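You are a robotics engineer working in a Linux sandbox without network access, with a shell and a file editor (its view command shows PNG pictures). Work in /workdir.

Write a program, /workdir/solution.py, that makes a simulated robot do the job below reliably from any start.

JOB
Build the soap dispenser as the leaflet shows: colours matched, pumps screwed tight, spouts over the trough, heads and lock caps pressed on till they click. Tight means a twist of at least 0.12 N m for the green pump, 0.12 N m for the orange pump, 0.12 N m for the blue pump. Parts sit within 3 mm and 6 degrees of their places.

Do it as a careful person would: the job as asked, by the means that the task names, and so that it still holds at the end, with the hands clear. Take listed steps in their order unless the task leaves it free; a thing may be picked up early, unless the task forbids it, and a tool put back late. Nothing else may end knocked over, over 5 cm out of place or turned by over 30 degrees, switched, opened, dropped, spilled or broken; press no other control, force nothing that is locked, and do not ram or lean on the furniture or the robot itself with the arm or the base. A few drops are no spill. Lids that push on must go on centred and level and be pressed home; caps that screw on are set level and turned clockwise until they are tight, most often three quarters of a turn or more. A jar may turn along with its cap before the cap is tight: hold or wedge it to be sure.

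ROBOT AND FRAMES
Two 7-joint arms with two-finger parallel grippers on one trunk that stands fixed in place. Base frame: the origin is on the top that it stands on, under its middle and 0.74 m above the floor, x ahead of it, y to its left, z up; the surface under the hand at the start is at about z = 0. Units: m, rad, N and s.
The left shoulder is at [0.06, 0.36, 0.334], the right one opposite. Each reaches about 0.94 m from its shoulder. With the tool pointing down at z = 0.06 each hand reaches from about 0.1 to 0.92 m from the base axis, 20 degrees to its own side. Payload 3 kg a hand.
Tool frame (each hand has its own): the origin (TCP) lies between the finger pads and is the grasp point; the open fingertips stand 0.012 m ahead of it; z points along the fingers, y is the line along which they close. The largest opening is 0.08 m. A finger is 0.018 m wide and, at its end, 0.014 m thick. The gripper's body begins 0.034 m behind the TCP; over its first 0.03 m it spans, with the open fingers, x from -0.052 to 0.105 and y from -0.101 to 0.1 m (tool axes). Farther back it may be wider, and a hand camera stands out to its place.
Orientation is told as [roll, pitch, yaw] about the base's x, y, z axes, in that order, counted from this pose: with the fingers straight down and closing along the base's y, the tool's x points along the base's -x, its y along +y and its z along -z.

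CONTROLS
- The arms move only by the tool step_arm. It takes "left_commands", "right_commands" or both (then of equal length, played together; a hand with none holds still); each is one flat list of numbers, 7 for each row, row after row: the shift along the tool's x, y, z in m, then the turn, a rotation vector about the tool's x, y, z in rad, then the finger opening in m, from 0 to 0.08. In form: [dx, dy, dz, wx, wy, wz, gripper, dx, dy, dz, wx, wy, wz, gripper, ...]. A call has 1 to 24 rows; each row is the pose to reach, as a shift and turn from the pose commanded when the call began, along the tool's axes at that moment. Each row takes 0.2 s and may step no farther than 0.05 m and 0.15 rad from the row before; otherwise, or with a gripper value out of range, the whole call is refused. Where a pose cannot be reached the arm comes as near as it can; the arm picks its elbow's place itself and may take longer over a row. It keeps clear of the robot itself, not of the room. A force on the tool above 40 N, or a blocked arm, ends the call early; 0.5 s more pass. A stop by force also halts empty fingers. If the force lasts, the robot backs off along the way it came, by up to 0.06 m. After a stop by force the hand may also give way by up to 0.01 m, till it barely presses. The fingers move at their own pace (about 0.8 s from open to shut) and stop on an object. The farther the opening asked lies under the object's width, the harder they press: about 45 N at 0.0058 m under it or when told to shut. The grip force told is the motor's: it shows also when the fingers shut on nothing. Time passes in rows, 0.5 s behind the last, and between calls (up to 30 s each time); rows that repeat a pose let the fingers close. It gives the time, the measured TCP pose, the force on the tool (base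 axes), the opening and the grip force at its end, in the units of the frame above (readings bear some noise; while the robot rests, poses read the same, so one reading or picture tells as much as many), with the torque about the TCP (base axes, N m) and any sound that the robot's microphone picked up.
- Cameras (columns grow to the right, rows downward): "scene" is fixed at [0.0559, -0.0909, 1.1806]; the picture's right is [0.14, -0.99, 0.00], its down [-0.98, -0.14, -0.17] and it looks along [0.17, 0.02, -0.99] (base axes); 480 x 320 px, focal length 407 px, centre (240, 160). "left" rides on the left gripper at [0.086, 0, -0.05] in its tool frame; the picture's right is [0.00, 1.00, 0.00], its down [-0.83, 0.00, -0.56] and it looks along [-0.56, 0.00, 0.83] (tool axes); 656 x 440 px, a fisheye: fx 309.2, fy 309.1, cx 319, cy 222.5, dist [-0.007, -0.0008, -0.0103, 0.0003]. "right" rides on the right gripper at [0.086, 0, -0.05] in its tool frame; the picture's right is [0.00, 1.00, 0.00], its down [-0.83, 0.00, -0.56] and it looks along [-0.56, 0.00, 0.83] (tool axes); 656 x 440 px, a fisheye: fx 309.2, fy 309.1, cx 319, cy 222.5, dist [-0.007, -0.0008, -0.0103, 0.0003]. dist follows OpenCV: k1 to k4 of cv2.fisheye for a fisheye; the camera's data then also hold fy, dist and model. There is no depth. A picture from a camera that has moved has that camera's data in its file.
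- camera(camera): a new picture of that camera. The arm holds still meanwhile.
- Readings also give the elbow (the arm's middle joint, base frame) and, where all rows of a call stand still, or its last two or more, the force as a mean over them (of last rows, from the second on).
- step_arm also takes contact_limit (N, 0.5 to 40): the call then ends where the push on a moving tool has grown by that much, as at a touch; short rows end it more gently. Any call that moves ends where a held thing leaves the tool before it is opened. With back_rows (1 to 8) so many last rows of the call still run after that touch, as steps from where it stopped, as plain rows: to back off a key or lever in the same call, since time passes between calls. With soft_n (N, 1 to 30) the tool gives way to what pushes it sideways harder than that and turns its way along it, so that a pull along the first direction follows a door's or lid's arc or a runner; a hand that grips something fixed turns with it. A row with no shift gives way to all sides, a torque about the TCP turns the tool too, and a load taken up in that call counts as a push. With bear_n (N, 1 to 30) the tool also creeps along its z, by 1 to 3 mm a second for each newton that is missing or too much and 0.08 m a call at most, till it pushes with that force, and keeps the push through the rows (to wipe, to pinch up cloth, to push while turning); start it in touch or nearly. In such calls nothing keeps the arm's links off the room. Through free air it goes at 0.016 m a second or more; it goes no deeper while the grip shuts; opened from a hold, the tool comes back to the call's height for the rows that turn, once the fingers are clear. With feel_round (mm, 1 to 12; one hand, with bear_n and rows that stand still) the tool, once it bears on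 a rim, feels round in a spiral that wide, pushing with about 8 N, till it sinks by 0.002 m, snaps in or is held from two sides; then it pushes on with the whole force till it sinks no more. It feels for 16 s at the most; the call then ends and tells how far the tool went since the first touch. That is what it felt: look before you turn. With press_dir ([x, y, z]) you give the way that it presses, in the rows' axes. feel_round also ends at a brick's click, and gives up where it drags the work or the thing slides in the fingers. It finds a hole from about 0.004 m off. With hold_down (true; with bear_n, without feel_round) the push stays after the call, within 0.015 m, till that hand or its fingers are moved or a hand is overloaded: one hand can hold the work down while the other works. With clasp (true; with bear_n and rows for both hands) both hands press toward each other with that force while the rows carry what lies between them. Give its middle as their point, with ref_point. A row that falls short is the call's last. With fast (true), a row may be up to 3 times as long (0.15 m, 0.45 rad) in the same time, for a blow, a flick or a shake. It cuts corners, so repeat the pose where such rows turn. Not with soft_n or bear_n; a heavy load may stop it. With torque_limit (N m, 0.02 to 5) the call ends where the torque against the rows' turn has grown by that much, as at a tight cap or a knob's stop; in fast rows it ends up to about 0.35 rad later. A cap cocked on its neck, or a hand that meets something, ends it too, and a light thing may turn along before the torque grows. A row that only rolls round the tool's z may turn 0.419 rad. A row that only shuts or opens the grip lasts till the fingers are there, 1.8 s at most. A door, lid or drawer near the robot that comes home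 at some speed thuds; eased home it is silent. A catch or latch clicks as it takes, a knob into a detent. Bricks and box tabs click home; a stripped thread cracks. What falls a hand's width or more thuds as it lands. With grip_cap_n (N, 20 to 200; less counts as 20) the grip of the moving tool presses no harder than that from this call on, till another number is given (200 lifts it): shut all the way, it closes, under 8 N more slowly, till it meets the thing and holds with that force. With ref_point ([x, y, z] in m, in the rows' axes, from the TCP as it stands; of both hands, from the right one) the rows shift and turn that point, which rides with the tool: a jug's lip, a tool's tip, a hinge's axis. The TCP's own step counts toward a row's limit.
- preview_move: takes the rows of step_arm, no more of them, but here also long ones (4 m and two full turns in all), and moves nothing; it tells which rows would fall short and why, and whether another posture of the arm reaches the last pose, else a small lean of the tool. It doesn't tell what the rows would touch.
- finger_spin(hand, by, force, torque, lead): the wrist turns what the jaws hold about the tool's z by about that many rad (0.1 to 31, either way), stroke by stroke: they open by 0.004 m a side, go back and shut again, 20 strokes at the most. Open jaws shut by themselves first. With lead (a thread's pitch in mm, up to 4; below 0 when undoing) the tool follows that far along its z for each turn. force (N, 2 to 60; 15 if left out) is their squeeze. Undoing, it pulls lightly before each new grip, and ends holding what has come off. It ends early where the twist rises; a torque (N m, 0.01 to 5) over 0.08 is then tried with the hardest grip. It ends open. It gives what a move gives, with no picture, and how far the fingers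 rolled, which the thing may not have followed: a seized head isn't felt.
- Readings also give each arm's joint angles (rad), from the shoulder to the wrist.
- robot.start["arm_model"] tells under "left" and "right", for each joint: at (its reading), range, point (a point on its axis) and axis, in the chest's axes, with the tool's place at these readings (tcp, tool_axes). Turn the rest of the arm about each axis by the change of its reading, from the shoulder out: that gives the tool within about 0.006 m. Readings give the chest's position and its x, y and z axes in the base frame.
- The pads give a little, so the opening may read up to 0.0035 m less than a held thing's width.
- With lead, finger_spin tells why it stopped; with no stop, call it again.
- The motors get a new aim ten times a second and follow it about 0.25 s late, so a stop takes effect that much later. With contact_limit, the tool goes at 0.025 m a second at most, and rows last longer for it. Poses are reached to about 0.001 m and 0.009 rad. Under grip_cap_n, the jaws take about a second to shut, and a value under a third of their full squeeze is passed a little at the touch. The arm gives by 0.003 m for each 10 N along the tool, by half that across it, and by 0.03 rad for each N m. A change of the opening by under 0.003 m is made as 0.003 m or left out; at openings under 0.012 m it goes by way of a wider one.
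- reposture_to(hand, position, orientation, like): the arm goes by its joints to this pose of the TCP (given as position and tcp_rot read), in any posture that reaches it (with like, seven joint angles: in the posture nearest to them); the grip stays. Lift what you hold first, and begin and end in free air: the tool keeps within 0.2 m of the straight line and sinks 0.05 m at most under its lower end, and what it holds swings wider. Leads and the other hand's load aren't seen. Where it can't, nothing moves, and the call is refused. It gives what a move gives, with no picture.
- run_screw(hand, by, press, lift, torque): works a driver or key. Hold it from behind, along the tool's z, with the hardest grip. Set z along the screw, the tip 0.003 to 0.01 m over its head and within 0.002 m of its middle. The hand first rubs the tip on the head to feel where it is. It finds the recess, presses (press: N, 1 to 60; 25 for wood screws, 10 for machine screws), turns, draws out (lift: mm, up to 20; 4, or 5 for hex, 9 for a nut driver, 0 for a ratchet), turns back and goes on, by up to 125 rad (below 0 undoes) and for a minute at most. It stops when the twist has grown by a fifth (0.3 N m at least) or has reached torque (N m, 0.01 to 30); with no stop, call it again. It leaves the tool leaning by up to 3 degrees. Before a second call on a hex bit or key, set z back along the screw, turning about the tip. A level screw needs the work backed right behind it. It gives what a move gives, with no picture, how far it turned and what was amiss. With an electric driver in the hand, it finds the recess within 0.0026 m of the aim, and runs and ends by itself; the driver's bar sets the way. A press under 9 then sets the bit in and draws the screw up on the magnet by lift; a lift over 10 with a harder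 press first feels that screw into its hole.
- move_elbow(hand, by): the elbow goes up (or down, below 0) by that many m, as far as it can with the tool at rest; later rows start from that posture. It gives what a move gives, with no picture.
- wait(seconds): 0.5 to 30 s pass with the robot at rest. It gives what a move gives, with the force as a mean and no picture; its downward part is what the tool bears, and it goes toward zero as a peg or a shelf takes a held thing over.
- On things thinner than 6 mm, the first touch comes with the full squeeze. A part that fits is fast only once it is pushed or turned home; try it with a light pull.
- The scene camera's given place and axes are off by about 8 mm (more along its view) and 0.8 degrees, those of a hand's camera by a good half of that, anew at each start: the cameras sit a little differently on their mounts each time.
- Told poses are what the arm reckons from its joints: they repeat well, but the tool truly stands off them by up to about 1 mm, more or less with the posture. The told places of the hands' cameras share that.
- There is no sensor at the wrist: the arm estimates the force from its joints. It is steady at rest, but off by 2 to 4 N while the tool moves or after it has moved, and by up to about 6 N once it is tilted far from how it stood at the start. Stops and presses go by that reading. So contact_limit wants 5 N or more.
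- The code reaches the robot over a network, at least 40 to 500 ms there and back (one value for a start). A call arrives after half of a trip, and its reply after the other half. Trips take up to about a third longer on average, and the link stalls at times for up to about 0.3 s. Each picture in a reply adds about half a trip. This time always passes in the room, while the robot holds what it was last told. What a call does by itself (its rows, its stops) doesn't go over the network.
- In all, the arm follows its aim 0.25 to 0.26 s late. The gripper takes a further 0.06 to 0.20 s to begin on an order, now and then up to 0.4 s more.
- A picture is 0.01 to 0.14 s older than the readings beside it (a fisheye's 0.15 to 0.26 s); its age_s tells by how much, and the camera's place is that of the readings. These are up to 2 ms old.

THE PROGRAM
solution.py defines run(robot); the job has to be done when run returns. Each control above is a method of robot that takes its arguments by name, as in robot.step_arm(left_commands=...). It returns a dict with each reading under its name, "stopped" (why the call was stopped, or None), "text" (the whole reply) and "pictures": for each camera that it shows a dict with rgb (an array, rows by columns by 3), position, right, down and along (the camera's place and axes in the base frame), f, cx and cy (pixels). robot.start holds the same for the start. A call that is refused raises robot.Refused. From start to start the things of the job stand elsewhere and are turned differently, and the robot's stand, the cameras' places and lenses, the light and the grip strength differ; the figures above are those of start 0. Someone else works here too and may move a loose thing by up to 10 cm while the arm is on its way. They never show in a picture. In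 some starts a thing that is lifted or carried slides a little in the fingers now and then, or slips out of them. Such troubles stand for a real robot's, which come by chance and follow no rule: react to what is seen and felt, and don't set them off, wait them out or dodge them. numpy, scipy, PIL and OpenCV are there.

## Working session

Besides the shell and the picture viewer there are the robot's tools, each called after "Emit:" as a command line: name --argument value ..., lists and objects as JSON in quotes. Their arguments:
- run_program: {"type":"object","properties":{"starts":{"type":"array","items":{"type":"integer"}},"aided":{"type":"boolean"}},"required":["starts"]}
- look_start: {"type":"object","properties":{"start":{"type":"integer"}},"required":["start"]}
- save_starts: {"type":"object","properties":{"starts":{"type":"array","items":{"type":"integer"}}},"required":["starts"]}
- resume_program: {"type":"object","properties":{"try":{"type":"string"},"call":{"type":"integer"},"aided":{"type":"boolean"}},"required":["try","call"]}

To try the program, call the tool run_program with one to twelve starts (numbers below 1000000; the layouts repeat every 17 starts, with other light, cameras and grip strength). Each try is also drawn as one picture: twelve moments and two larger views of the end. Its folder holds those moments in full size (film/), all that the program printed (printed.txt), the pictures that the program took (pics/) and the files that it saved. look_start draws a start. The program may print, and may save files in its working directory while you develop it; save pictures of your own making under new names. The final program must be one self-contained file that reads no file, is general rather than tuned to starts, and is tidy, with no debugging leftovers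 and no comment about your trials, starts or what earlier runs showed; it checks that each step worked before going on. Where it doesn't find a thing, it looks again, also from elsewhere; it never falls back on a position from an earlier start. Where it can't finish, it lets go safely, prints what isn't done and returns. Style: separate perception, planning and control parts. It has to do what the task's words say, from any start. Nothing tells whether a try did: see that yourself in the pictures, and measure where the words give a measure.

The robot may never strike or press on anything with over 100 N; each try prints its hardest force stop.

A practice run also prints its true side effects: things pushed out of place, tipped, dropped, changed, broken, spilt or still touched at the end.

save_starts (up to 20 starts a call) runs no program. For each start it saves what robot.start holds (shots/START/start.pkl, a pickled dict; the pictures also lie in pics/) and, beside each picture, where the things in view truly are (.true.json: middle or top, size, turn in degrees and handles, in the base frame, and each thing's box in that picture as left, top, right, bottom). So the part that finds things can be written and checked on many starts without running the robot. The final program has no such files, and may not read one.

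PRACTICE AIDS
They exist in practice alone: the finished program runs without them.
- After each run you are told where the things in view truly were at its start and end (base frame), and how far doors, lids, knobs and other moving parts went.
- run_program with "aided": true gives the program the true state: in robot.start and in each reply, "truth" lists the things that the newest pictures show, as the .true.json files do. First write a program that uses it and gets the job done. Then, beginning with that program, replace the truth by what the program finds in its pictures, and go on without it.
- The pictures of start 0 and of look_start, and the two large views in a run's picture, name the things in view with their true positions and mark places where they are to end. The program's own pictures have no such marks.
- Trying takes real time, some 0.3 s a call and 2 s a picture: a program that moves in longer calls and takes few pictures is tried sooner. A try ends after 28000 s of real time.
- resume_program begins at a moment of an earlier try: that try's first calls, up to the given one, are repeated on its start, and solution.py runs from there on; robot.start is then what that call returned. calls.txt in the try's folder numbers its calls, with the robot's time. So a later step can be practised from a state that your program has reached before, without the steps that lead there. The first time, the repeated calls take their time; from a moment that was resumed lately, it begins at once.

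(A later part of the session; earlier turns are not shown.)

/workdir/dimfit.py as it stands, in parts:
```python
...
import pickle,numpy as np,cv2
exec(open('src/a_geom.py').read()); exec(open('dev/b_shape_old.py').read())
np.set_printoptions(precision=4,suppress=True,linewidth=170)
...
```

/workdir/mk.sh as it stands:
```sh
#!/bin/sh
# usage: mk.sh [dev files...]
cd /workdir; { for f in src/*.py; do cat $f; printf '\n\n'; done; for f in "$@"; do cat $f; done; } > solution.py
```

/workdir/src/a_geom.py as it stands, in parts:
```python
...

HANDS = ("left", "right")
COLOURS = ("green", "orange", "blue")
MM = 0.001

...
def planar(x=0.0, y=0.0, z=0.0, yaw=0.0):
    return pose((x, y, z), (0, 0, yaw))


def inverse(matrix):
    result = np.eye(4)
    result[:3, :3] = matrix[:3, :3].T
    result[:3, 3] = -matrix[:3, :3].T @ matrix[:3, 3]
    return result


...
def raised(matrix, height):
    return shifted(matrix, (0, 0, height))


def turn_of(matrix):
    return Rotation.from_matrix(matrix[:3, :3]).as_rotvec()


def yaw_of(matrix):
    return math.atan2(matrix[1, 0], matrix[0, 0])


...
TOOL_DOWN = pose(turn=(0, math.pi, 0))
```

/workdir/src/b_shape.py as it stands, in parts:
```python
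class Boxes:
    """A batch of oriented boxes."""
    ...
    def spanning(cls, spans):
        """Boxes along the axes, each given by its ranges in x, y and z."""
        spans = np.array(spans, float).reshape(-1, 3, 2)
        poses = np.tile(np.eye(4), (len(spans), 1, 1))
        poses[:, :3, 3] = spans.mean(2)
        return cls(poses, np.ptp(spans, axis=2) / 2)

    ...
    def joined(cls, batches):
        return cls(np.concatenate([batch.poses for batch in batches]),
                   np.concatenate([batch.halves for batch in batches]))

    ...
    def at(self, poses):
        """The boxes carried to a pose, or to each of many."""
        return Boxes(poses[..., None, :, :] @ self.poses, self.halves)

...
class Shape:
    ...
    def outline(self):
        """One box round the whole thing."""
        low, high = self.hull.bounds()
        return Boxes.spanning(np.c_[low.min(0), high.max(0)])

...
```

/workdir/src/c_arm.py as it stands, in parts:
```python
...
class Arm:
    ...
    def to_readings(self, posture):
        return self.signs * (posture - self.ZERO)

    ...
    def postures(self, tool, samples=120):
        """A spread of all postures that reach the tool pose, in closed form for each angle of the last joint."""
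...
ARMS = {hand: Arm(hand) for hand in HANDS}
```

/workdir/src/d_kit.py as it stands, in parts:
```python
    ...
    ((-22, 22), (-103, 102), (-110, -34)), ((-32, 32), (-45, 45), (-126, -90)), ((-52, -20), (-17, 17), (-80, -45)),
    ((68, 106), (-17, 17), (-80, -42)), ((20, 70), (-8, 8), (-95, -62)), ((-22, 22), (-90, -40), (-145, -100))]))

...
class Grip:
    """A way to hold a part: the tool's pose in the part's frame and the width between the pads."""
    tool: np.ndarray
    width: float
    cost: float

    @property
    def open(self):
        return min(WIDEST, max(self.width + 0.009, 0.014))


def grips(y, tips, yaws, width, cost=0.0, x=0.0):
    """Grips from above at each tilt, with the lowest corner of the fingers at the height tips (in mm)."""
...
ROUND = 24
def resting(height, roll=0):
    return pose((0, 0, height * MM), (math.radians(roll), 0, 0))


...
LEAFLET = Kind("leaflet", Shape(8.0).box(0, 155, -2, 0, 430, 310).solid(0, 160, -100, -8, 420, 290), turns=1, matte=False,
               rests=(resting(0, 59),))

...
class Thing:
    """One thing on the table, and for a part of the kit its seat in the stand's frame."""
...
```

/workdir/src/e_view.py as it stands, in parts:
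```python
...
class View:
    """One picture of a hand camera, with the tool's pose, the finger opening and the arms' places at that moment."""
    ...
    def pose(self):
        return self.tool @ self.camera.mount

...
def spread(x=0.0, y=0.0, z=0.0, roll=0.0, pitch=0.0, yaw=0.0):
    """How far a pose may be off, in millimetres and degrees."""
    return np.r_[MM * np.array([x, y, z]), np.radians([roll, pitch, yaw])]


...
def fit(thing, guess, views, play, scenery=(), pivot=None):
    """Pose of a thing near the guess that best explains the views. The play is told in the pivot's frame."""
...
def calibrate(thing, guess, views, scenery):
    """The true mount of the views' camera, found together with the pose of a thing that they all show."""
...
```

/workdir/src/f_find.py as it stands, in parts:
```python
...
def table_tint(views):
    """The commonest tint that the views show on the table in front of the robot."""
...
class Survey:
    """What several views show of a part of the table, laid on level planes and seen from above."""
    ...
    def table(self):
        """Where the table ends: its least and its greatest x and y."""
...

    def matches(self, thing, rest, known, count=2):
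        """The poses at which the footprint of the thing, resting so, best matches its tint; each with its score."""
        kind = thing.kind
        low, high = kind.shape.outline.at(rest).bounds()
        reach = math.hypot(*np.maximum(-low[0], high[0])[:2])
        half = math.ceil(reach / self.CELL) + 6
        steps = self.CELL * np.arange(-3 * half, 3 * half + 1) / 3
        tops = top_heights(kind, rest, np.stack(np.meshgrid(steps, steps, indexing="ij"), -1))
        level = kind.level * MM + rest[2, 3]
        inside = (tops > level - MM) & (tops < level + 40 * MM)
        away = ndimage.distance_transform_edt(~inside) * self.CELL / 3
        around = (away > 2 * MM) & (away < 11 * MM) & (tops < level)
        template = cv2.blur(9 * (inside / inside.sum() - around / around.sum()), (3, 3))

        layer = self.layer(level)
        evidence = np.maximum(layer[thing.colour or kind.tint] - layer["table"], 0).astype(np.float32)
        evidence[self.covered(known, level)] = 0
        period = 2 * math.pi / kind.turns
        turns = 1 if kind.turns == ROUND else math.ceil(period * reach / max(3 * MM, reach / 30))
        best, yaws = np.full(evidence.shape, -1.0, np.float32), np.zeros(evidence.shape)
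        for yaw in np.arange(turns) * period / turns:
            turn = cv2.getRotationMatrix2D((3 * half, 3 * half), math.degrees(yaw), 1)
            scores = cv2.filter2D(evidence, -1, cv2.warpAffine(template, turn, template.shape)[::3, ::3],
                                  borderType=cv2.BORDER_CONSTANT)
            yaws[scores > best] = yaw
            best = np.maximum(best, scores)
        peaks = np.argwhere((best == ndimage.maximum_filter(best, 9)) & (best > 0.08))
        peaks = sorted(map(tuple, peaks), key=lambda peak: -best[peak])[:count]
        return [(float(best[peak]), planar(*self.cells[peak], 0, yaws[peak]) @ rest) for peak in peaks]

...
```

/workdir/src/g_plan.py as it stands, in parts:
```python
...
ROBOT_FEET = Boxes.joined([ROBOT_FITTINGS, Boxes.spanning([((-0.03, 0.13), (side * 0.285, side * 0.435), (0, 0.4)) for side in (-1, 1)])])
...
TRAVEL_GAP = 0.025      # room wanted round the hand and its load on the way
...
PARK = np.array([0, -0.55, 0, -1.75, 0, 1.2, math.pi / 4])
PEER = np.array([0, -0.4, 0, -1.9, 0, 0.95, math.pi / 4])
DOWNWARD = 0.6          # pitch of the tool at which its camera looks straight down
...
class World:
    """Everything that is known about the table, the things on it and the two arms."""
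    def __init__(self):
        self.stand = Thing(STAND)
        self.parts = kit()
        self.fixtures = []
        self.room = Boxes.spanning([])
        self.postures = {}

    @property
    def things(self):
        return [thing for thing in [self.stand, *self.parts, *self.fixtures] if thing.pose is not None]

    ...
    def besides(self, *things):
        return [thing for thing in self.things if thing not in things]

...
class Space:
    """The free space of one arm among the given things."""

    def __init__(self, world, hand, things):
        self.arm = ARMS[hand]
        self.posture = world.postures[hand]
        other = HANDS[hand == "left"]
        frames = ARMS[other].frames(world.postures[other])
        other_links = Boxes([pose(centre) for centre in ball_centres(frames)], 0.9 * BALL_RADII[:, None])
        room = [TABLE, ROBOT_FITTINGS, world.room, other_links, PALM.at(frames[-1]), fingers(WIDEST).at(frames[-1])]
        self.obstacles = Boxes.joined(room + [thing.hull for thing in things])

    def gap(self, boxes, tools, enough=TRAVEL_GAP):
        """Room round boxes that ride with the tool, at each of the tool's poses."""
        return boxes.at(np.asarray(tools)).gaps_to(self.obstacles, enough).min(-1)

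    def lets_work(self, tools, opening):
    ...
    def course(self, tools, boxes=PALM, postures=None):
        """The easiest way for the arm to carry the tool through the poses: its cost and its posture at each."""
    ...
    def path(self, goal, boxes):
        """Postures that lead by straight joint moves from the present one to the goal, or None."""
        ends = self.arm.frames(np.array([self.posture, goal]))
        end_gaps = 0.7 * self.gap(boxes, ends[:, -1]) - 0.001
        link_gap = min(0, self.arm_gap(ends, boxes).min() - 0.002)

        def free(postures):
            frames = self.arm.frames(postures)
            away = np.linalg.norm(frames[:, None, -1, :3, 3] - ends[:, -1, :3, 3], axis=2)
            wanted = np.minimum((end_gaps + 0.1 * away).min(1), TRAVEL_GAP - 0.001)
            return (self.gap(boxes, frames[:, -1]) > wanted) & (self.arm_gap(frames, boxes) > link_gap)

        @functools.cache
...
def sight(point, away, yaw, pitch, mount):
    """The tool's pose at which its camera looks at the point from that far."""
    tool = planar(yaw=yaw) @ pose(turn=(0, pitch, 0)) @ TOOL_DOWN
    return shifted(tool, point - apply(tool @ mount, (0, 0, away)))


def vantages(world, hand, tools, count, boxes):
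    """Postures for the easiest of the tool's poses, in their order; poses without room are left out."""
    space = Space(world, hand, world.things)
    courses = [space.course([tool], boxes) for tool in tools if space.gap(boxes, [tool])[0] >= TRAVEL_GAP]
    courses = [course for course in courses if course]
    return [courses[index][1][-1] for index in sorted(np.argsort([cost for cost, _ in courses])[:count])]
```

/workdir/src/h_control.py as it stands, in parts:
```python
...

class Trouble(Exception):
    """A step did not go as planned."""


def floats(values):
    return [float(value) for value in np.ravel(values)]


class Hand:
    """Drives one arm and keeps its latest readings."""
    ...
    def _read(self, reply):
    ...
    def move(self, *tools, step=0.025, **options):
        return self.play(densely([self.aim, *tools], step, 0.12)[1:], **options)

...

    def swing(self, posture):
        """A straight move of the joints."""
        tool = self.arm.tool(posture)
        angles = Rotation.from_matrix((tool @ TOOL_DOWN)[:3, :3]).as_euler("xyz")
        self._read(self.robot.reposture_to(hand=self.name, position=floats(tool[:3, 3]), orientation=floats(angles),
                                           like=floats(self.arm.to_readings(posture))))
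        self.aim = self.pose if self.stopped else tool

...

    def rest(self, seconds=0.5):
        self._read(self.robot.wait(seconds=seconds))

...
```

View /workdir/pics/a.png

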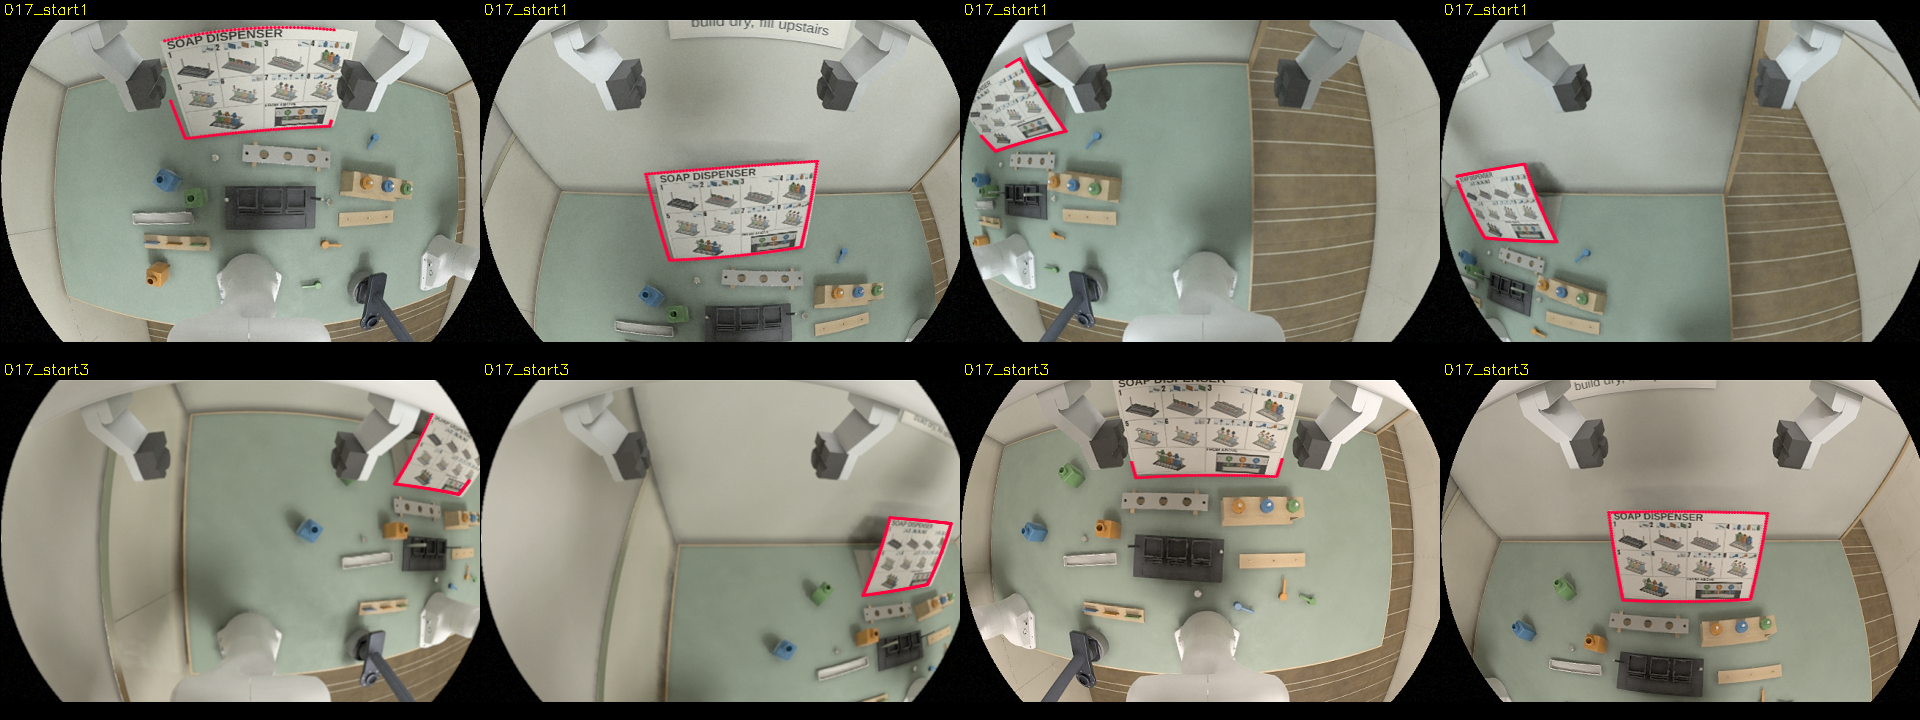

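```bash
cd /workdir && python3 - <<'E'
s=open('src/f_find.py').read()
s=s.replace('def matches(self, thing, rest, known, count=2):','def matches(self, thing, rest, known, count=2, yaws=None):')
old=s[s.index('        period = 2 * math.pi / kind.turns'):s.index('        peaks = np.argwhere')]
new='''        if yaws is None:
            period = 2 * math.pi / kind.turns
            yaws = [0] if kind.turns == ROUND else np.arange(0, period, max(3 * MM / reach, 0.03))
        best, best_yaw = np.full(evidence.shape, -1.0, np.float32), np.zeros(evidence.shape)
        for yaw in yaws:
            turn = cv2.getRotationMatrix2D((3 * half, 3 * half), math.degrees(yaw), 1)
            scores = cv2.filter2D(evidence, -1, cv2.warpAffine(template, turn, template.shape)[::3, ::3],
                                  borderType=cv2.BORDER_CONSTANT)
            best_yaw[scores > best] = yaw
            best = np.maximum(best, scores)
'''
s=s.replace(old,new).replace('0, yaws[peak]) @ rest','0, best_yaw[peak]) @ rest')
open('src/f_find.py','w').write(s)

s=open('src/d_kit.py').read()
s=s.replace('''((20, 70), (-8, 8), (-95, -62)), ((-22, 22), (-90, -40), (-145, -100))]))''','''((20, 70), (-8, 8), (-95, -62)), ((-22, 22), (-90, -40), (-145, -100)),
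    ((20, 62), (20, 62), (-140, -105))]))''')
s=s.replace('resting(0, 59)','resting(0, 60)')
open('src/d_kit.py','w').write(s)

s=open('src/g_plan.py').read()
s=s.replace('''    """The free space of one arm among the given things."""

    def __init__(self, world, hand, things):
        self.arm = ARMS[hand]
        self.posture = world.postures[hand]
        other = HANDS[hand == "left"]
        frames = ARMS[other].frames(world.postures[other])
''','''    """The free space of one arm among the given things, with the other arm parked unless its posture is given."""

    def __init__(self, world, hand, things, other_posture=PARK):
        self.arm = ARMS[hand]
        self.posture = world.postures[hand]
        frames = ARMS[OTHER[hand]].frames(other_posture)
''')
old=s[s.index('def vantages('):]
new='''def vantages(world, hand, tools, boxes):
    """Cost and posture for each of the tool's poses that has room and can be reached."""
    space = Space(world, hand, world.things)
    courses = [space.course([tool], boxes) for tool in tools if space.gap(boxes, [tool])[0] >= TRAVEL_GAP]
    return [(course[0], course[1][-1]) for course in courses if course]


def walls(ahead, left):
    return Boxes.spanning([((ahead, 2), (-2, 2), (0, 2)), ((-2, 2), (left, 2), (0, 2))])


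def blanket(height, beyond=-2):
    """A layer that stands for whatever may be on the table."""
    return Boxes.spanning([((beyond, 2), (-2, 2), (0, height))])
'''
s=s.replace(old,new)
s=s.replace('''        self.room = Boxes.spanning([])
''','''        self.room = Boxes.spanning([])
        self.table = None
''')
open('src/g_plan.py','w').write(s)
s=open('src/a_geom.py').read()
s=s.replace('''HANDS = ("left", "right")
''','''HANDS = ("left", "right")
OTHER = {"left": "right", "right": "left"}
''')
open('src/a_geom.py','w').write(s)

s=open('src/h_control.py').read()
old=s[s.index('    def swing(self'):s.index('    def rest(self')]
new='''    def swing(self, posture, splits=2):
        """A straight move of the joints; one that is refused is tried again in halves."""
        tool = self.arm.tool(posture)
        angles = Rotation.from_matrix((tool @ TOOL_DOWN)[:3, :3]).as_euler("xyz")
        try:
            self._read(self.robot.reposture_to(hand=self.name, position=floats(tool[:3, 3]), orientation=floats(angles),
                                               like=floats(self.arm.to_readings(posture))))
        except self.robot.Refused as refusal:
            if not splits:
                raise Trouble(f"the {self.name} arm refuses its path: {refusal}")
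            self.swing((self.posture + posture) / 2, splits - 1)
            self.swing(posture, splits - 1)
        self.aim = self.pose if self.stopped else tool
        if self.stopped:
            raise Trouble(f"the {self.name} arm was stopped on its way: {self.stopped}")

    def travel(self, posture):
        """Goes to the posture round everything that is known."""
        space = Space(self.world, self.name, self.world.besides(self.part), self.world.postures[OTHER[self.name]])
        path = space.path(posture, self.boxes)
        if path is None:
            raise Trouble(f"the {self.name} arm finds no free path")
        for goal in path:
            count = math.ceil(np.abs((goal - self.posture) / SWING).max())
            for stop in np.linspace(self.posture, goal, count + 1)[1:]:
                self.swing(stop)

'''
s=s.replace(old,new)
s=s.replace('''class Trouble(Exception):''','''SWING = np.array([0.9] * 6 + [2.0])     # longest move of each joint in one call


class Trouble(Exception):''')
s=s.replace('''    @property
    def boxes(self):''','''    @property
    def posture(self):
        return self.world.postures[self.name]

    @property
    def boxes(self):''')
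s+='''

class Crew:
    """Both hands. Only one of them is away from its parking posture at a time."""

    def __init__(self, robot, world):
        self.hands = {name: Hand(robot, world, name) for name in HANDS}

    def __iter__(self):
        return iter(self.hands.values())

    def park(self, names=HANDS):
        for name in names:
            if np.abs(self.hands[name].posture - PARK).max() > 0.05:
                self.hands[name].travel(PARK)

    def bring(self, name, posture):
        self.park([OTHER[name]])
        self.hands[name].travel(posture)
        return self.hands[name]
'''
open('src/h_control.py','w').write(s)
E
cat > dev/e17.py <<'E'
import pickle,time
np.set_printoptions(precision=3,suppress=True,linewidth=170)
def show(T): return f'{(T[:3,3]*1000).round(1)} {np.degrees(turn_of(T)).round(2)}'
_vi=View.__init__
def _vi2(s,picture,*a): _vi(s,picture,*a); s.pic={k:picture[k] for k in('rgb','f','fy','cx','cy','dist')}; s.told=s.camera.mount
View.__init__=_vi2
def dump(name,views): pickle.dump([dict(pic=v.pic,tool=v.tool,told=v.camera.told,mount=v.camera.mount,tint=v.camera.table_tint,balls=v.balls,hand=v.side) for v in views],open(name+'.pkl','wb'))
def look(H): v=H.look(); v.side=H.name; return v
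def looks(C,plans):
    out=[]
    for name,q in plans:
        try: out.append(look(C.bring(name,q)))
        except Trouble as e: print('skip',str(e)[:120])
    return out
def run(robot):
    w=World(); C=Crew(robot,w)
    w.room=Boxes.joined([blanket(0.13),blanket(0.28,0.42),walls(0.72,0.5)])
    for H in C: H.move(raised(H.aim,0.1))
    C.park(); high=[]
    for H in C:
        own=looks(C,[(H.name,PEER),(H.name,PARK)]); H.camera.table_tint=table_tint(own); high+=own; H.camera.told=H.camera.mount
    dump('high',high)
    w.table=Survey(high).table(); S=Survey(high,w.table[0]+0.01,w.table[1]-0.01)
    L=Thing(LEAFLET); sc,P=S.matches(L,LEAFLET.rests[0],ROBOT_FEET,1,np.radians(np.arange(-150,-30,2)))[0]
    f=fit(L,P,high,spread(10,6,1,1,0.2,1.5),[],planar(*P[:3,3],yaw_of(P))); L.pose=f.pose; w.fixtures.append(L)
    w.room=Boxes.joined([blanket(0.13),walls(*w.table[1])])
    sc2,P=S.matches(w.stand,np.eye(4),Boxes.joined([ROBOT_FEET,LEAFLET.shape.outline.at(L.pose)]),1,np.radians(np.arange(0,180,1.5)))[0]
    print(w.table.ravel(),round(sc,2),round(f.support,2),round(sc2,2))
    for H in C:
        plans=[]
        for pitch in (0,DOWNWARD):
            found=[]
            for yaw in np.radians(np.arange(-135,181,45)):
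                found+=vantages(w,H.name,[sight(P[:3,3]+(0,0,0.02),a,yaw,pitch,H.camera.mount) for a in(0.27,0.35)],H.boxes)[:1]
            found=[q for c,q in found if c<2.5]; found.sort(key=lambda q:q[6]*(1 if pitch else -1))
            plans+=[(H.name,found[i]) for i in np.unique(np.linspace(0,len(found)-1,4).round().astype(int))] if found else []
        views=looks(C,plans)
        if not views: continue
        R=[calibrate(w.stand,P@planar(yaw=a),views,[L]) for a in(0,math.pi)]; f,M=max(R,key=lambda r:r[0].support)
        print(H.name,len(views),[round(r[0].support,2) for r in R],show(f.pose),show(inverse(H.camera.mount)@M)); H.camera.mount=M; dump('cal_'+H.name,views)
    plans=[]
    for x in (0.13,0.42):
        for dy in (-0.39,-0.13,0.13,0.39):
            o=[(c,H.name,q) for H in C for c,q in vantages(w,H.name,[sight((x,P[1,3]+dy,0),a,yaw,pitch,H.camera.mount) for a,pitch in((0.36,DOWNWARD),(0.36,0.2)) for yaw in np.radians([0,90,180,-90])],H.boxes)]
            if o: plans.append(min(o,key=lambda t:t[0])[1:])
    plans.sort(key=lambda p:(p[0]=='left',p[1][0]))
    mid=looks(C,plans); C.park(); dump('mid',mid); print('mid',len(mid))
E
./mk.sh dev/e17.py; python3 -c "import solution"
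```

```text
(no output)
```

Emit:
run_program --starts '[1,3,4]'

```text
start 1: the program crashed; ended at 3 s after 2 calls; force stops 0; side effects: none; picture: runs/020_start1/film.png
truly, at the start (base frame, m): dispenser stand middle [0.262, 0.3, 0.054], turned -90.0 degrees; green square bottle middle [0.29, 0.499, 0.051], turned -82.0 degrees; green name plate middle [0.159, 0.501, 0.022], turned -88.0 degrees; orange square bottle middle [0.067, 0.619, 0.051], turned 82.0 degrees; orange name plate middle [0.158, 0.571, 0.022], turned -88.0 degrees; blue square bottle middle [0.334, 0.579, 0.051], turned -34.0 degrees; blue name plate middle [0.156, 0.641, 0.022], turned -88.0 degrees; lock bar middle [0.404, 0.255, 0.015], turned -94.0 degrees; drip trough middle [0.227, 0.612, 0.009], turned 94.0 degrees; green pump middle [0.309, -0.079, 0.076], turned -97.0 degrees; green pump head middle [0.026, 0.176, 0.01], turned 179.0 degrees; orange pump middle [0.327, 0.06, 0.076], turned -97.0 degrees; orange pump head middle [0.151, 0.123, 0.01], turned -7.0 degrees; blue pump middle [0.318, -0.009, 0.076], turned -97.0 degrees; blue pump head middle [0.456, -0.018, 0.01], turned -132.0 degrees; lock cap middle [0.398, 0.455, 0.01], turned -175.0 degrees
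truly, at the end (base frame, m): dispenser stand middle [0.262, 0.3, 0.054], turned -90.0 degrees; green square bottle middle [0.29, 0.499, 0.051], turned -82.0 degrees; green name plate middle [0.159, 0.501, 0.022], turned -88.0 degrees; orange square bottle middle [0.067, 0.619, 0.051], turned 82.0 degrees; orange name plate middle [0.158, 0.571, 0.022], turned -88.0 degrees; blue square bottle middle [0.334, 0.579, 0.051], turned -34.0 degrees; blue name plate middle [0.156, 0.641, 0.022], turned -88.0 degrees; lock bar middle [0.404, 0.255, 0.015], turned -94.0 degrees; drip trough middle [0.227, 0.612, 0.009], turned 94.0 degrees; green pump middle [0.309, -0.079, 0.076], turned -97.0 degrees; green pump head middle [0.026, 0.176, 0.01], turned 179.0 degrees; orange pump middle [0.327, 0.06, 0.076], turned -97.0 degrees; orange pump head middle [0.151, 0.123, 0.01], turned -7.0 degrees; blue pump middle [0.318, -0.009, 0.076], turned -97.0 degrees; blue pump head middle [0.456, -0.018, 0.01], turned -132.0 degrees; lock cap middle [0.398, 0.455, 0.01], turned -175.0 degrees
Traceback (most recent call last):
  File "solution.py", line 1355, in run
    C.park(); high=[]
    ~~~~~~^^
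  File "solution.py", line 1329, in park
    self.hands[name].travel(PARK)
    ~~~~~~~~~~~~~~~~~~~~~~~^^^^^^
  File "solution.py", line 1299, in travel
    raise Trouble(f"the {self.name} arm finds no free path")
<run_path>.Trouble: the left arm finds no free path

start 3: the program ran to its end; ended at 147 s after 98 calls; force stops 0; side effects: none; picture: runs/020_start3/film.png
truly, at the start (base frame, m): dispenser stand middle [0.282, -0.279, 0.054], turned -93.0 degrees; green square bottle middle [0.531, 0.056, 0.051], turned -139.0 degrees; green name plate middle [0.115, -0.149, 0.022], turned -93.0 degrees; orange square bottle middle [0.361, -0.09, 0.051], turned 174.0 degrees; orange name plate middle [0.118, -0.079, 0.022], turned -93.0 degrees; blue square bottle middle [0.358, 0.2, 0.051], turned -36.0 degrees; blue name plate middle [0.122, -0.009, 0.022], turned -93.0 degrees; lock bar middle [0.441, -0.24, 0.015], turned -93.0 degrees; drip trough middle [0.273, -0.006, 0.009], turned -86.0 degrees; green pump middle [0.413, -0.576, 0.076], turned -88.0 degrees; green pump head middle [0.154, -0.658, 0.01], turned 154.0 degrees; orange pump middle [0.408, -0.437, 0.076], turned -88.0 degrees; orange pump head middle [0.188, -0.58, 0.01], turned 87.0 degrees; blue pump middle [0.411, -0.507, 0.076], turned -88.0 degrees; blue pump head middle [0.139, -0.465, 0.01], turned -23.0 degrees; lock cap middle [0.337, 0.01, 0.01], turned 163.0 degrees
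truly, at the end (base frame, m): dispenser stand middle [0.282, -0.279, 0.054], turned -93.0 degrees; green square bottle middle [0.531, 0.056, 0.051], turned -139.0 degrees; green name plate middle [0.115, -0.149, 0.022], turned -93.0 degrees; orange square bottle middle [0.361, -0.09, 0.051], turned 174.0 degrees; orange name plate middle [0.118, -0.079, 0.022], turned -93.0 degrees; blue square bottle middle [0.358, 0.2, 0.051], turned -36.0 degrees; blue name plate middle [0.122, -0.009, 0.022], turned -93.0 degrees; lock bar middle [0.441, -0.24, 0.015], turned -93.0 degrees; drip trough middle [0.273, -0.006, 0.009], turned -86.0 degrees; green pump middle [0.413, -0.576, 0.076], turned -88.0 degrees; green pump head middle [0.154, -0.658, 0.01], turned 154.0 degrees; orange pump middle [0.408, -0.437, 0.076], turned -88.0 degrees; orange pump head middle [0.188, -0.58, 0.01], turned 87.0 degrees; blue pump middle [0.411, -0.507, 0.076], turned -88.0 degrees; blue pump head middle [0.139, -0.465, 0.01], turned -23.0 degrees; lock cap middle [0.337, 0.01, 0.01], turned 163.0 degrees
[-0.15  -0.95   0.745  0.535] 0.86 0.65 0.82
skip the left arm refuses its path: it found no way there; nothing moved
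left 6 [0.34, 0.8] [ 281.6 -279.7    0.5] [  0.17  -0.19 -93.3 ] [ 2.2  3.  -2.4] [-0.18  0.08  0.18]
right 8 [0.36, 0.83] [ 281.1 -279.1    0.3] [  0.11   0.1  -93.1 ] [ 1.5 -0.6  2.2] [ 0.27 -0.05 -0.14]
mid 7

start 4: the program ran to its end; ended at 170 s after 117 calls; force stops 0; side effects: none; picture: runs/020_start4/film.png
truly, at the start (base frame, m): dispenser stand middle [0.333, -0.12, 0.054], turned 87.0 degrees; green square bottle middle [0.441, 0.12, 0.051], turned -21.0 degrees; green name plate middle [0.279, 0.116, 0.022], turned -71.0 degrees; orange square bottle middle [0.152, -0.136, 0.051], turned -18.0 degrees; orange name plate middle [0.256, 0.182, 0.022], turned -71.0 degrees; blue square bottle middle [0.17, -0.013, 0.051], turned -176.0 degrees; blue name plate middle [0.233, 0.248, 0.022], turned -71.0 degrees; lock bar middle [0.476, -0.129, 0.015], turned -95.0 degrees; drip trough middle [0.368, 0.199, 0.009], turned -86.0 degrees; green pump middle [0.42, -0.498, 0.076], turned -128.0 degrees; green pump head middle [0.231, -0.307, 0.01], turned -102.0 degrees; orange pump middle [0.506, -0.387, 0.076], turned -128.0 degrees; orange pump head middle [0.283, -0.596, 0.01], turned 100.0 degrees; blue pump middle [0.463, -0.443, 0.076], turned -128.0 degrees; blue pump head middle [0.417, -0.637, 0.01], turned 106.0 degrees; lock cap middle [0.131, -0.243, 0.01], turned -62.0 degrees
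truly, at the end (base frame, m): dispenser stand middle [0.333, -0.12, 0.054], turned 87.0 degrees; green square bottle middle [0.441, 0.12, 0.051], turned -21.0 degrees; green name plate middle [0.279, 0.116, 0.022], turned -71.0 degrees; orange square bottle middle [0.152, -0.136, 0.051], turned -18.0 degrees; orange name plate middle [0.256, 0.182, 0.022], turned -71.0 degrees; blue square bottle middle [0.17, -0.013, 0.051], turned -176.0 degrees; blue name plate middle [0.233, 0.248, 0.022], turned -71.0 degrees; lock bar middle [0.476, -0.129, 0.015], turned -95.0 degrees; drip trough middle [0.368, 0.199, 0.009], turned -86.0 degrees; green pump middle [0.42, -0.498, 0.076], turned -128.0 degrees; green pump head middle [0.231, -0.307, 0.01], turned -102.0 degrees; orange pump middle [0.506, -0.387, 0.076], turned -128.0 degrees; orange pump head middle [0.283, -0.596, 0.01], turned 100.0 degrees; blue pump middle [0.463, -0.443, 0.076], turned -128.0 degrees; blue pump head middle [0.417, -0.637, 0.01], turned 106.0 degrees; lock cap middle [0.131, -0.243, 0.01], turned -62.0 degrees
[-0.15  -0.938  0.748  0.635] 0.75 0.66 0.81
left 8 [0.85, 0.37] [ 333.7 -119.9   -0.2] [ 0.25  0.21 86.81] [ 2.9  0.  -6.4] [ 0.34  0.11 -0.2 ]
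right 8 [0.86, 0.35] [ 333.5 -120.    -0.5] [ 0.18  0.24 87.18] [-1.4  7.3  3.5] [-0.03 -0.08 -0.09]
mid 8
```

```bash
cd /workdir && grep -n -i -B3 -A3 "refus" runs/020_start3/calls.txt | cut -c1-260 | head -40; sed -n 18,34p runs/020_start3/calls.txt | cut -c1-260
```

```text
18 28.1 s reposture_to
19 29.3 s wait
20 29.5 s camera
21 33.2 s reposture_to
22 34.5 s wait
23 34.7 s camera
24 37.4 s reposture_to
25 39.2 s reposture_to
26 41.9 s reposture_to
27 48.5 s reposture_to
28 49.7 s wait
29 49.9 s camera
30 52.7 s reposture_to
31 55.3 s reposture_to
32 57.7 s reposture_to
33 59.6 s reposture_to
34 60.8 s wait
```

```bash
cd /workdir && cat t12.py; cat dev/e15.py; cat runs/018_start3/printed.txt | cut -c1-400 | head -40
```

```text
from lib import *
V=views_of('runs/019_start2/wrist.pkl'); T=pickle.load(open('runs/019_start2/tools.pkl','rb')); ims=[]
for v,t,lab in zip(V,T,(0,45,90,135,-45,-90)):
    im=np.ascontiguousarray(v.rgb.copy()); B=PALM.at(t)
    for k,(P,h) in enumerate(zip(B.poses,B.halves)):
        C=np.array(list(itertools.product((-1,1),repeat=3)))
        for a,b in itertools.combinations(C,2):
            if (a!=b).sum()==1: cv2.polylines(im,[v.project(apply(P,np.linspace(a*h,b*h,6))).astype(np.int32)],False,(255,0,0) if k==5 else (0,200,255),1)
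    im=np.ascontiguousarray(im[::-1,::-1][:,70:600]); cv2.putText(im,str(lab),(10,30),0,1,(255,255,0),2); ims.append(im)
cv2.imwrite('pics/a.png',np.vstack([np.hstack(ims[:3]),np.hstack(ims[3:])])[...,::-1])
np.set_printoptions(precision=3,suppress=True,linewidth=170)
def run(robot):
    w=World(); HS={h:Hand(robot,w,h) for h in HANDS}
    w.room=Boxes.spanning([((-2,2),(-2,2),(0,0.13)),((0.45,2),(-2,2),(0,0.28)),((0.74,2),(-2,2),(0,2)),((-2,2),(0.52,2),(0,2))])
    for H in HS.values(): H.move(raised(H.aim,0.1))
    for H in HS.values(): H.travel(PARK)
    first=True
    for name,start,goal in(('left',(0.33,-0.25,0.2),(0.06,-0.36,0.2)),('left',(0.3,0.0,0.2),(0.0,0.0,0.2)),('right',(0.3,-0.55,0.2),(0.06,-0.4,0.2))):
        H=HS[name]
        for yaw in(-135,-90,-45,0,45,90):
            T=planar(*start,np.radians(yaw))@TOOL_DOWN; q=vantages(w,name,[T],1,H.boxes)
            if not q: continue
            try: H.travel(q[0])
            except Trouble as e: print(yaw,e); continue
            d=unit(np.subtract(goal,start)); tools=[shifted(H.aim,d*0.01*k) for k in range(1,25)]
            rows=[[*(inverse(H.aim)@t)[:3,3],0,0,0,0.08] for t in tools]
            r=robot.preview_move(**{name+'_commands':floats(rows)}); print(name,start,yaw,r['text'][:420 if first else 200].replace('\n',' / ')); first=False
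            S=Space(w,name,[]); S.obstacles=S.obstacles[np.arange(len(S.obstacles.poses))!=7]; q=w.postures[name][None]; G=[]
            for t in tools: q,_=H.arm.follow(q,t); G.append((S.gap(H.boxes,[t],0.04)[0],S.arm_gap(H.arm.frames(q),H.boxes)[0]))
            print('   hand',(np.array(G)[:,0]*1000).astype(int)[:20],'\n   arm ',(np.array(G)[:,1]*1000).astype(int)[:20])
        H.travel(PARK)
left (0.33, -0.25, 0.2) -135 left hand would fall short: row 17, 18, 19, 20, 21, 22, 23, 24 (row 17: the arm would meet the other arm; short by 0.01 m and 0.0 rad; no clear posture reaches the last pose from here)
   hand [ 40  40  40  40  40  40  40  40  40  31  22  13   3  -5 -14 -24 -33 -33 -42 -51] 
   arm  [150 151 152  71  68  66  63  60  58  33  25  16   8   0  -8 -16 -24 -31 -39 -46]
left (0.33, -0.25, 0.2) -45 left hand would fall short: row 14, 15, 16, 17, 18, 19, 20, 21, 22, 23, 24 (row 14: the arm would meet the other arm; short by 0.01 m and 0.0 rad; no clear posture reaches the last pose from here)
   hand [ 40  40  40  40  40  40  40  40  37  30  21  11   2  -6 -15 -25 -34 -43 -52 -62] 
   arm  [ 55  53  50  48  46  44  41  39  35  26  18   9   1  -6 -14 -23 -30 -38 -45 -51]
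left (0.33, -0.25, 0.2) 0 left hand would fall short: row 16, 17, 18, 19, 20, 21, 22, 23, 24 (row 16: the arm would meet the other arm; short by 0.008 m and 0.0 rad; no clear posture reaches the last pose from here)
   hand [ 40  40  40  40  40  40  39  31  22  12   3  -5 -14 -18 -20 -20 -20 -20 -20 -20] 
   arm  [ 62  59  57  55  52  50  48  45  43  28  20  12   3  -4 -12 -21 -28 -36 -43 -50]
left (0.33, -0.25, 0.2) 45 left hand would fall short: row 9, 10, 11, 12, 13, 14, 15, 16, 17, 18, 19, 20, 21, 22, 23, 24 (row 9: the arm would meet the other arm; short by 0.007 m and 0.0 rad; no clear posture reaches the last 
   hand [ 40  40  40  40  40  40  40  40  39  31  22  13   4  -5 -14 -23 -32 -42 -51 -60] 
   arm  [ 54  52  50  47  45  43  41  38  35  26  18   9   1  -6 -15 -23 -31 -38 -45 -51]
left (0.3, 0.0, 0.2) -135 every row is in reach
   hand [40 40 40 40 40 40 40 40 40 40 40 40 40 40 40 40 40 40 34 27] 
   arm  [149 150 150 151 152 153 154 154  29  26  24  21  19  17  15  13  11   9   8   7]
left (0.3, 0.0, 0.2) -90 left hand would fall short: row 22, 23, 24 (row 22: the arm would meet the robot's body; short by 0.009 m and 0.0 rad; no clear posture reaches the last pose from here; it does with the tool turned by
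   hand [40 40 40 40 40 40 40 40 40 40 40 40 40 40 40 40 32 22 12  2] 
   arm  [183 180 176 173 170 167 164 161 159  28  25  23  20  18  16  14  12  10   9   7]
left (0.3, 0.0, 0.2) -45 every row is in reach
   hand [40 40 40 40 40 40 40 40 40 40 40 40 40 40 40 40 40 40 34 27] 
   arm  [180 178 175 172 169 165 162 160 157  29  26  24  22  19  17  15  13  11   9   8]
left (0.3, 0.0, 0.2) 0 left hand would fall short: row 22, 23, 24 (row 22: the arm would meet the robot's body; short by 0.011 m and 0.0 rad; no clear posture reaches the last pose from here; it does with the tool turned by
   hand [40 40 40 40 40 40 40 40 40 40 40 40 40 40 40 39 29 19  9  0] 
   arm  [168 169 169 169 169 168 165 162  29  26  24  21  19  17  15  13  11   9   8   7]
left (0.3, 0.0, 0.2) 45 left hand would fall short: row 24 (row 24: the arm would meet the robot's body; short by 0.01 m and 0.0 rad; another posture of the arm reaches the last pose)
   hand [40 40 40 40 40 40 40 40 40 40 40 40 40 40 40 40 40 40 34 27] 
   arm  [176 177 176 173 170 167 164 161 159  28  25  23  20  18  16  14  12  10   9   7]
90 the left arm refuses its path (it found no way there; nothing moved)
right (0.3, -0.55, 0.2) -135 right hand would fall short: row 7, 8, 9, 10, 11, 12, 13, 14, 15, 16, 17, 18, 19, 20, 21, 22, 23, 24 (row 7: joint 2, 4 at its end (1 is at the shoulder); short by 0.007 m and 0.0 rad; no clear postur
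   hand [40 40 40 40 40 40 40 40 40 40 40 40 40 40 40 40 40 40 40 40] 
   arm  [ 63  55  47  39  27  13   0 -14 -28 -39 -47 -61 -67 -67 -74 -66 -53 -42 -72 -78]
right (0.3, -0.55, 0.2) -90 right hand would fall short: row 7, 8, 9, 10, 11, 12, 13, 14, 15, 16, 17, 18, 19, 20, 21, 22, 23, 24 (row 7: joint 2, 4 at its end (1 is at the shoulder); short by 0.007 m and 0.0 rad; no clear postur
   hand [40 40 40 40 40 40 40 40 40 40 40 40 40 40 40 40 40 40 40 40] 
   arm  [ 62  54  47  39  26  13   0 -14 -27 -37 -49 -62 -66 -66 -75 -66 -53 -38 -71 -78]
right (0.3, -0.55, 0.2) -45 right hand would fall short: row 7, 8, 9, 10, 11, 12, 13, 14, 15, 16, 17, 18, 19, 20, 21, 22, 23, 24 (row 7: joint 2, 4 at its end (1 is at the shoulder); short by 0.007 m and 0.0 rad; no clear postur
   hand [40 40 40 40 40 40 40 40 40 40 40 40 40 40 40 40 40 40 40 40] 
   arm  [ 62  54  47  39  26  13   0 -14 -27 -38 -49 -62 -66 -66 -75 -66 -53 -44 -72 -78]
right (0.3, -0.55, 0.2) 0 right hand would fall short: row 7, 8, 9, 10, 11, 12, 13, 14, 15, 16, 17, 18, 19, 20, 21, 22, 23, 24 (row 7: joint 2, 4 at its end (1 is at the shoulder); short by 0.007 m and 0.0 rad; no clear postur
   hand [40 40 40 40 40 40 40 40 40 40 40 40 40 40 40 40 40 40 40 40] 
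   arm  [ 62  54  46  39  27  14   0 -11 -24 -39 -52 -60 -62 -73 -74 -66 -53 -38 -69 -78]
```

```bash
cd /workdir && python3 - <<'E'
s=open('src/g_plan.py').read()
s=s.replace('''        end_gaps = 0.7 * self.gap(boxes, ends[:, -1]) - 0.001
''','''        end_gaps = self.gap(boxes, ends[:, -1])
        end_gaps -= 0.3 * np.abs(end_gaps) + 0.001
''')
open('src/g_plan.py','w').write(s)
s=open('dev/e17.py').read()
s=s.replace("walls(0.72,0.5)","walls(0.78,max(0.5,C.hands['left'].pose[1,3]+0.13))")
s=s.replace("def run(robot):","""_sw=Hand.swing
def _sw2(s,q,splits=2):
    try: _sw(s,q,splits)
    except Trouble:
        if splits==0: print('refused',s.name,s.posture,q)
        raise
Hand.swing=_sw2
def run(robot):""")
open('dev/e17.py','w').write(s)
E
./mk.sh dev/e17.py; python3 -c "import solution"
```

```text
(no output)
```

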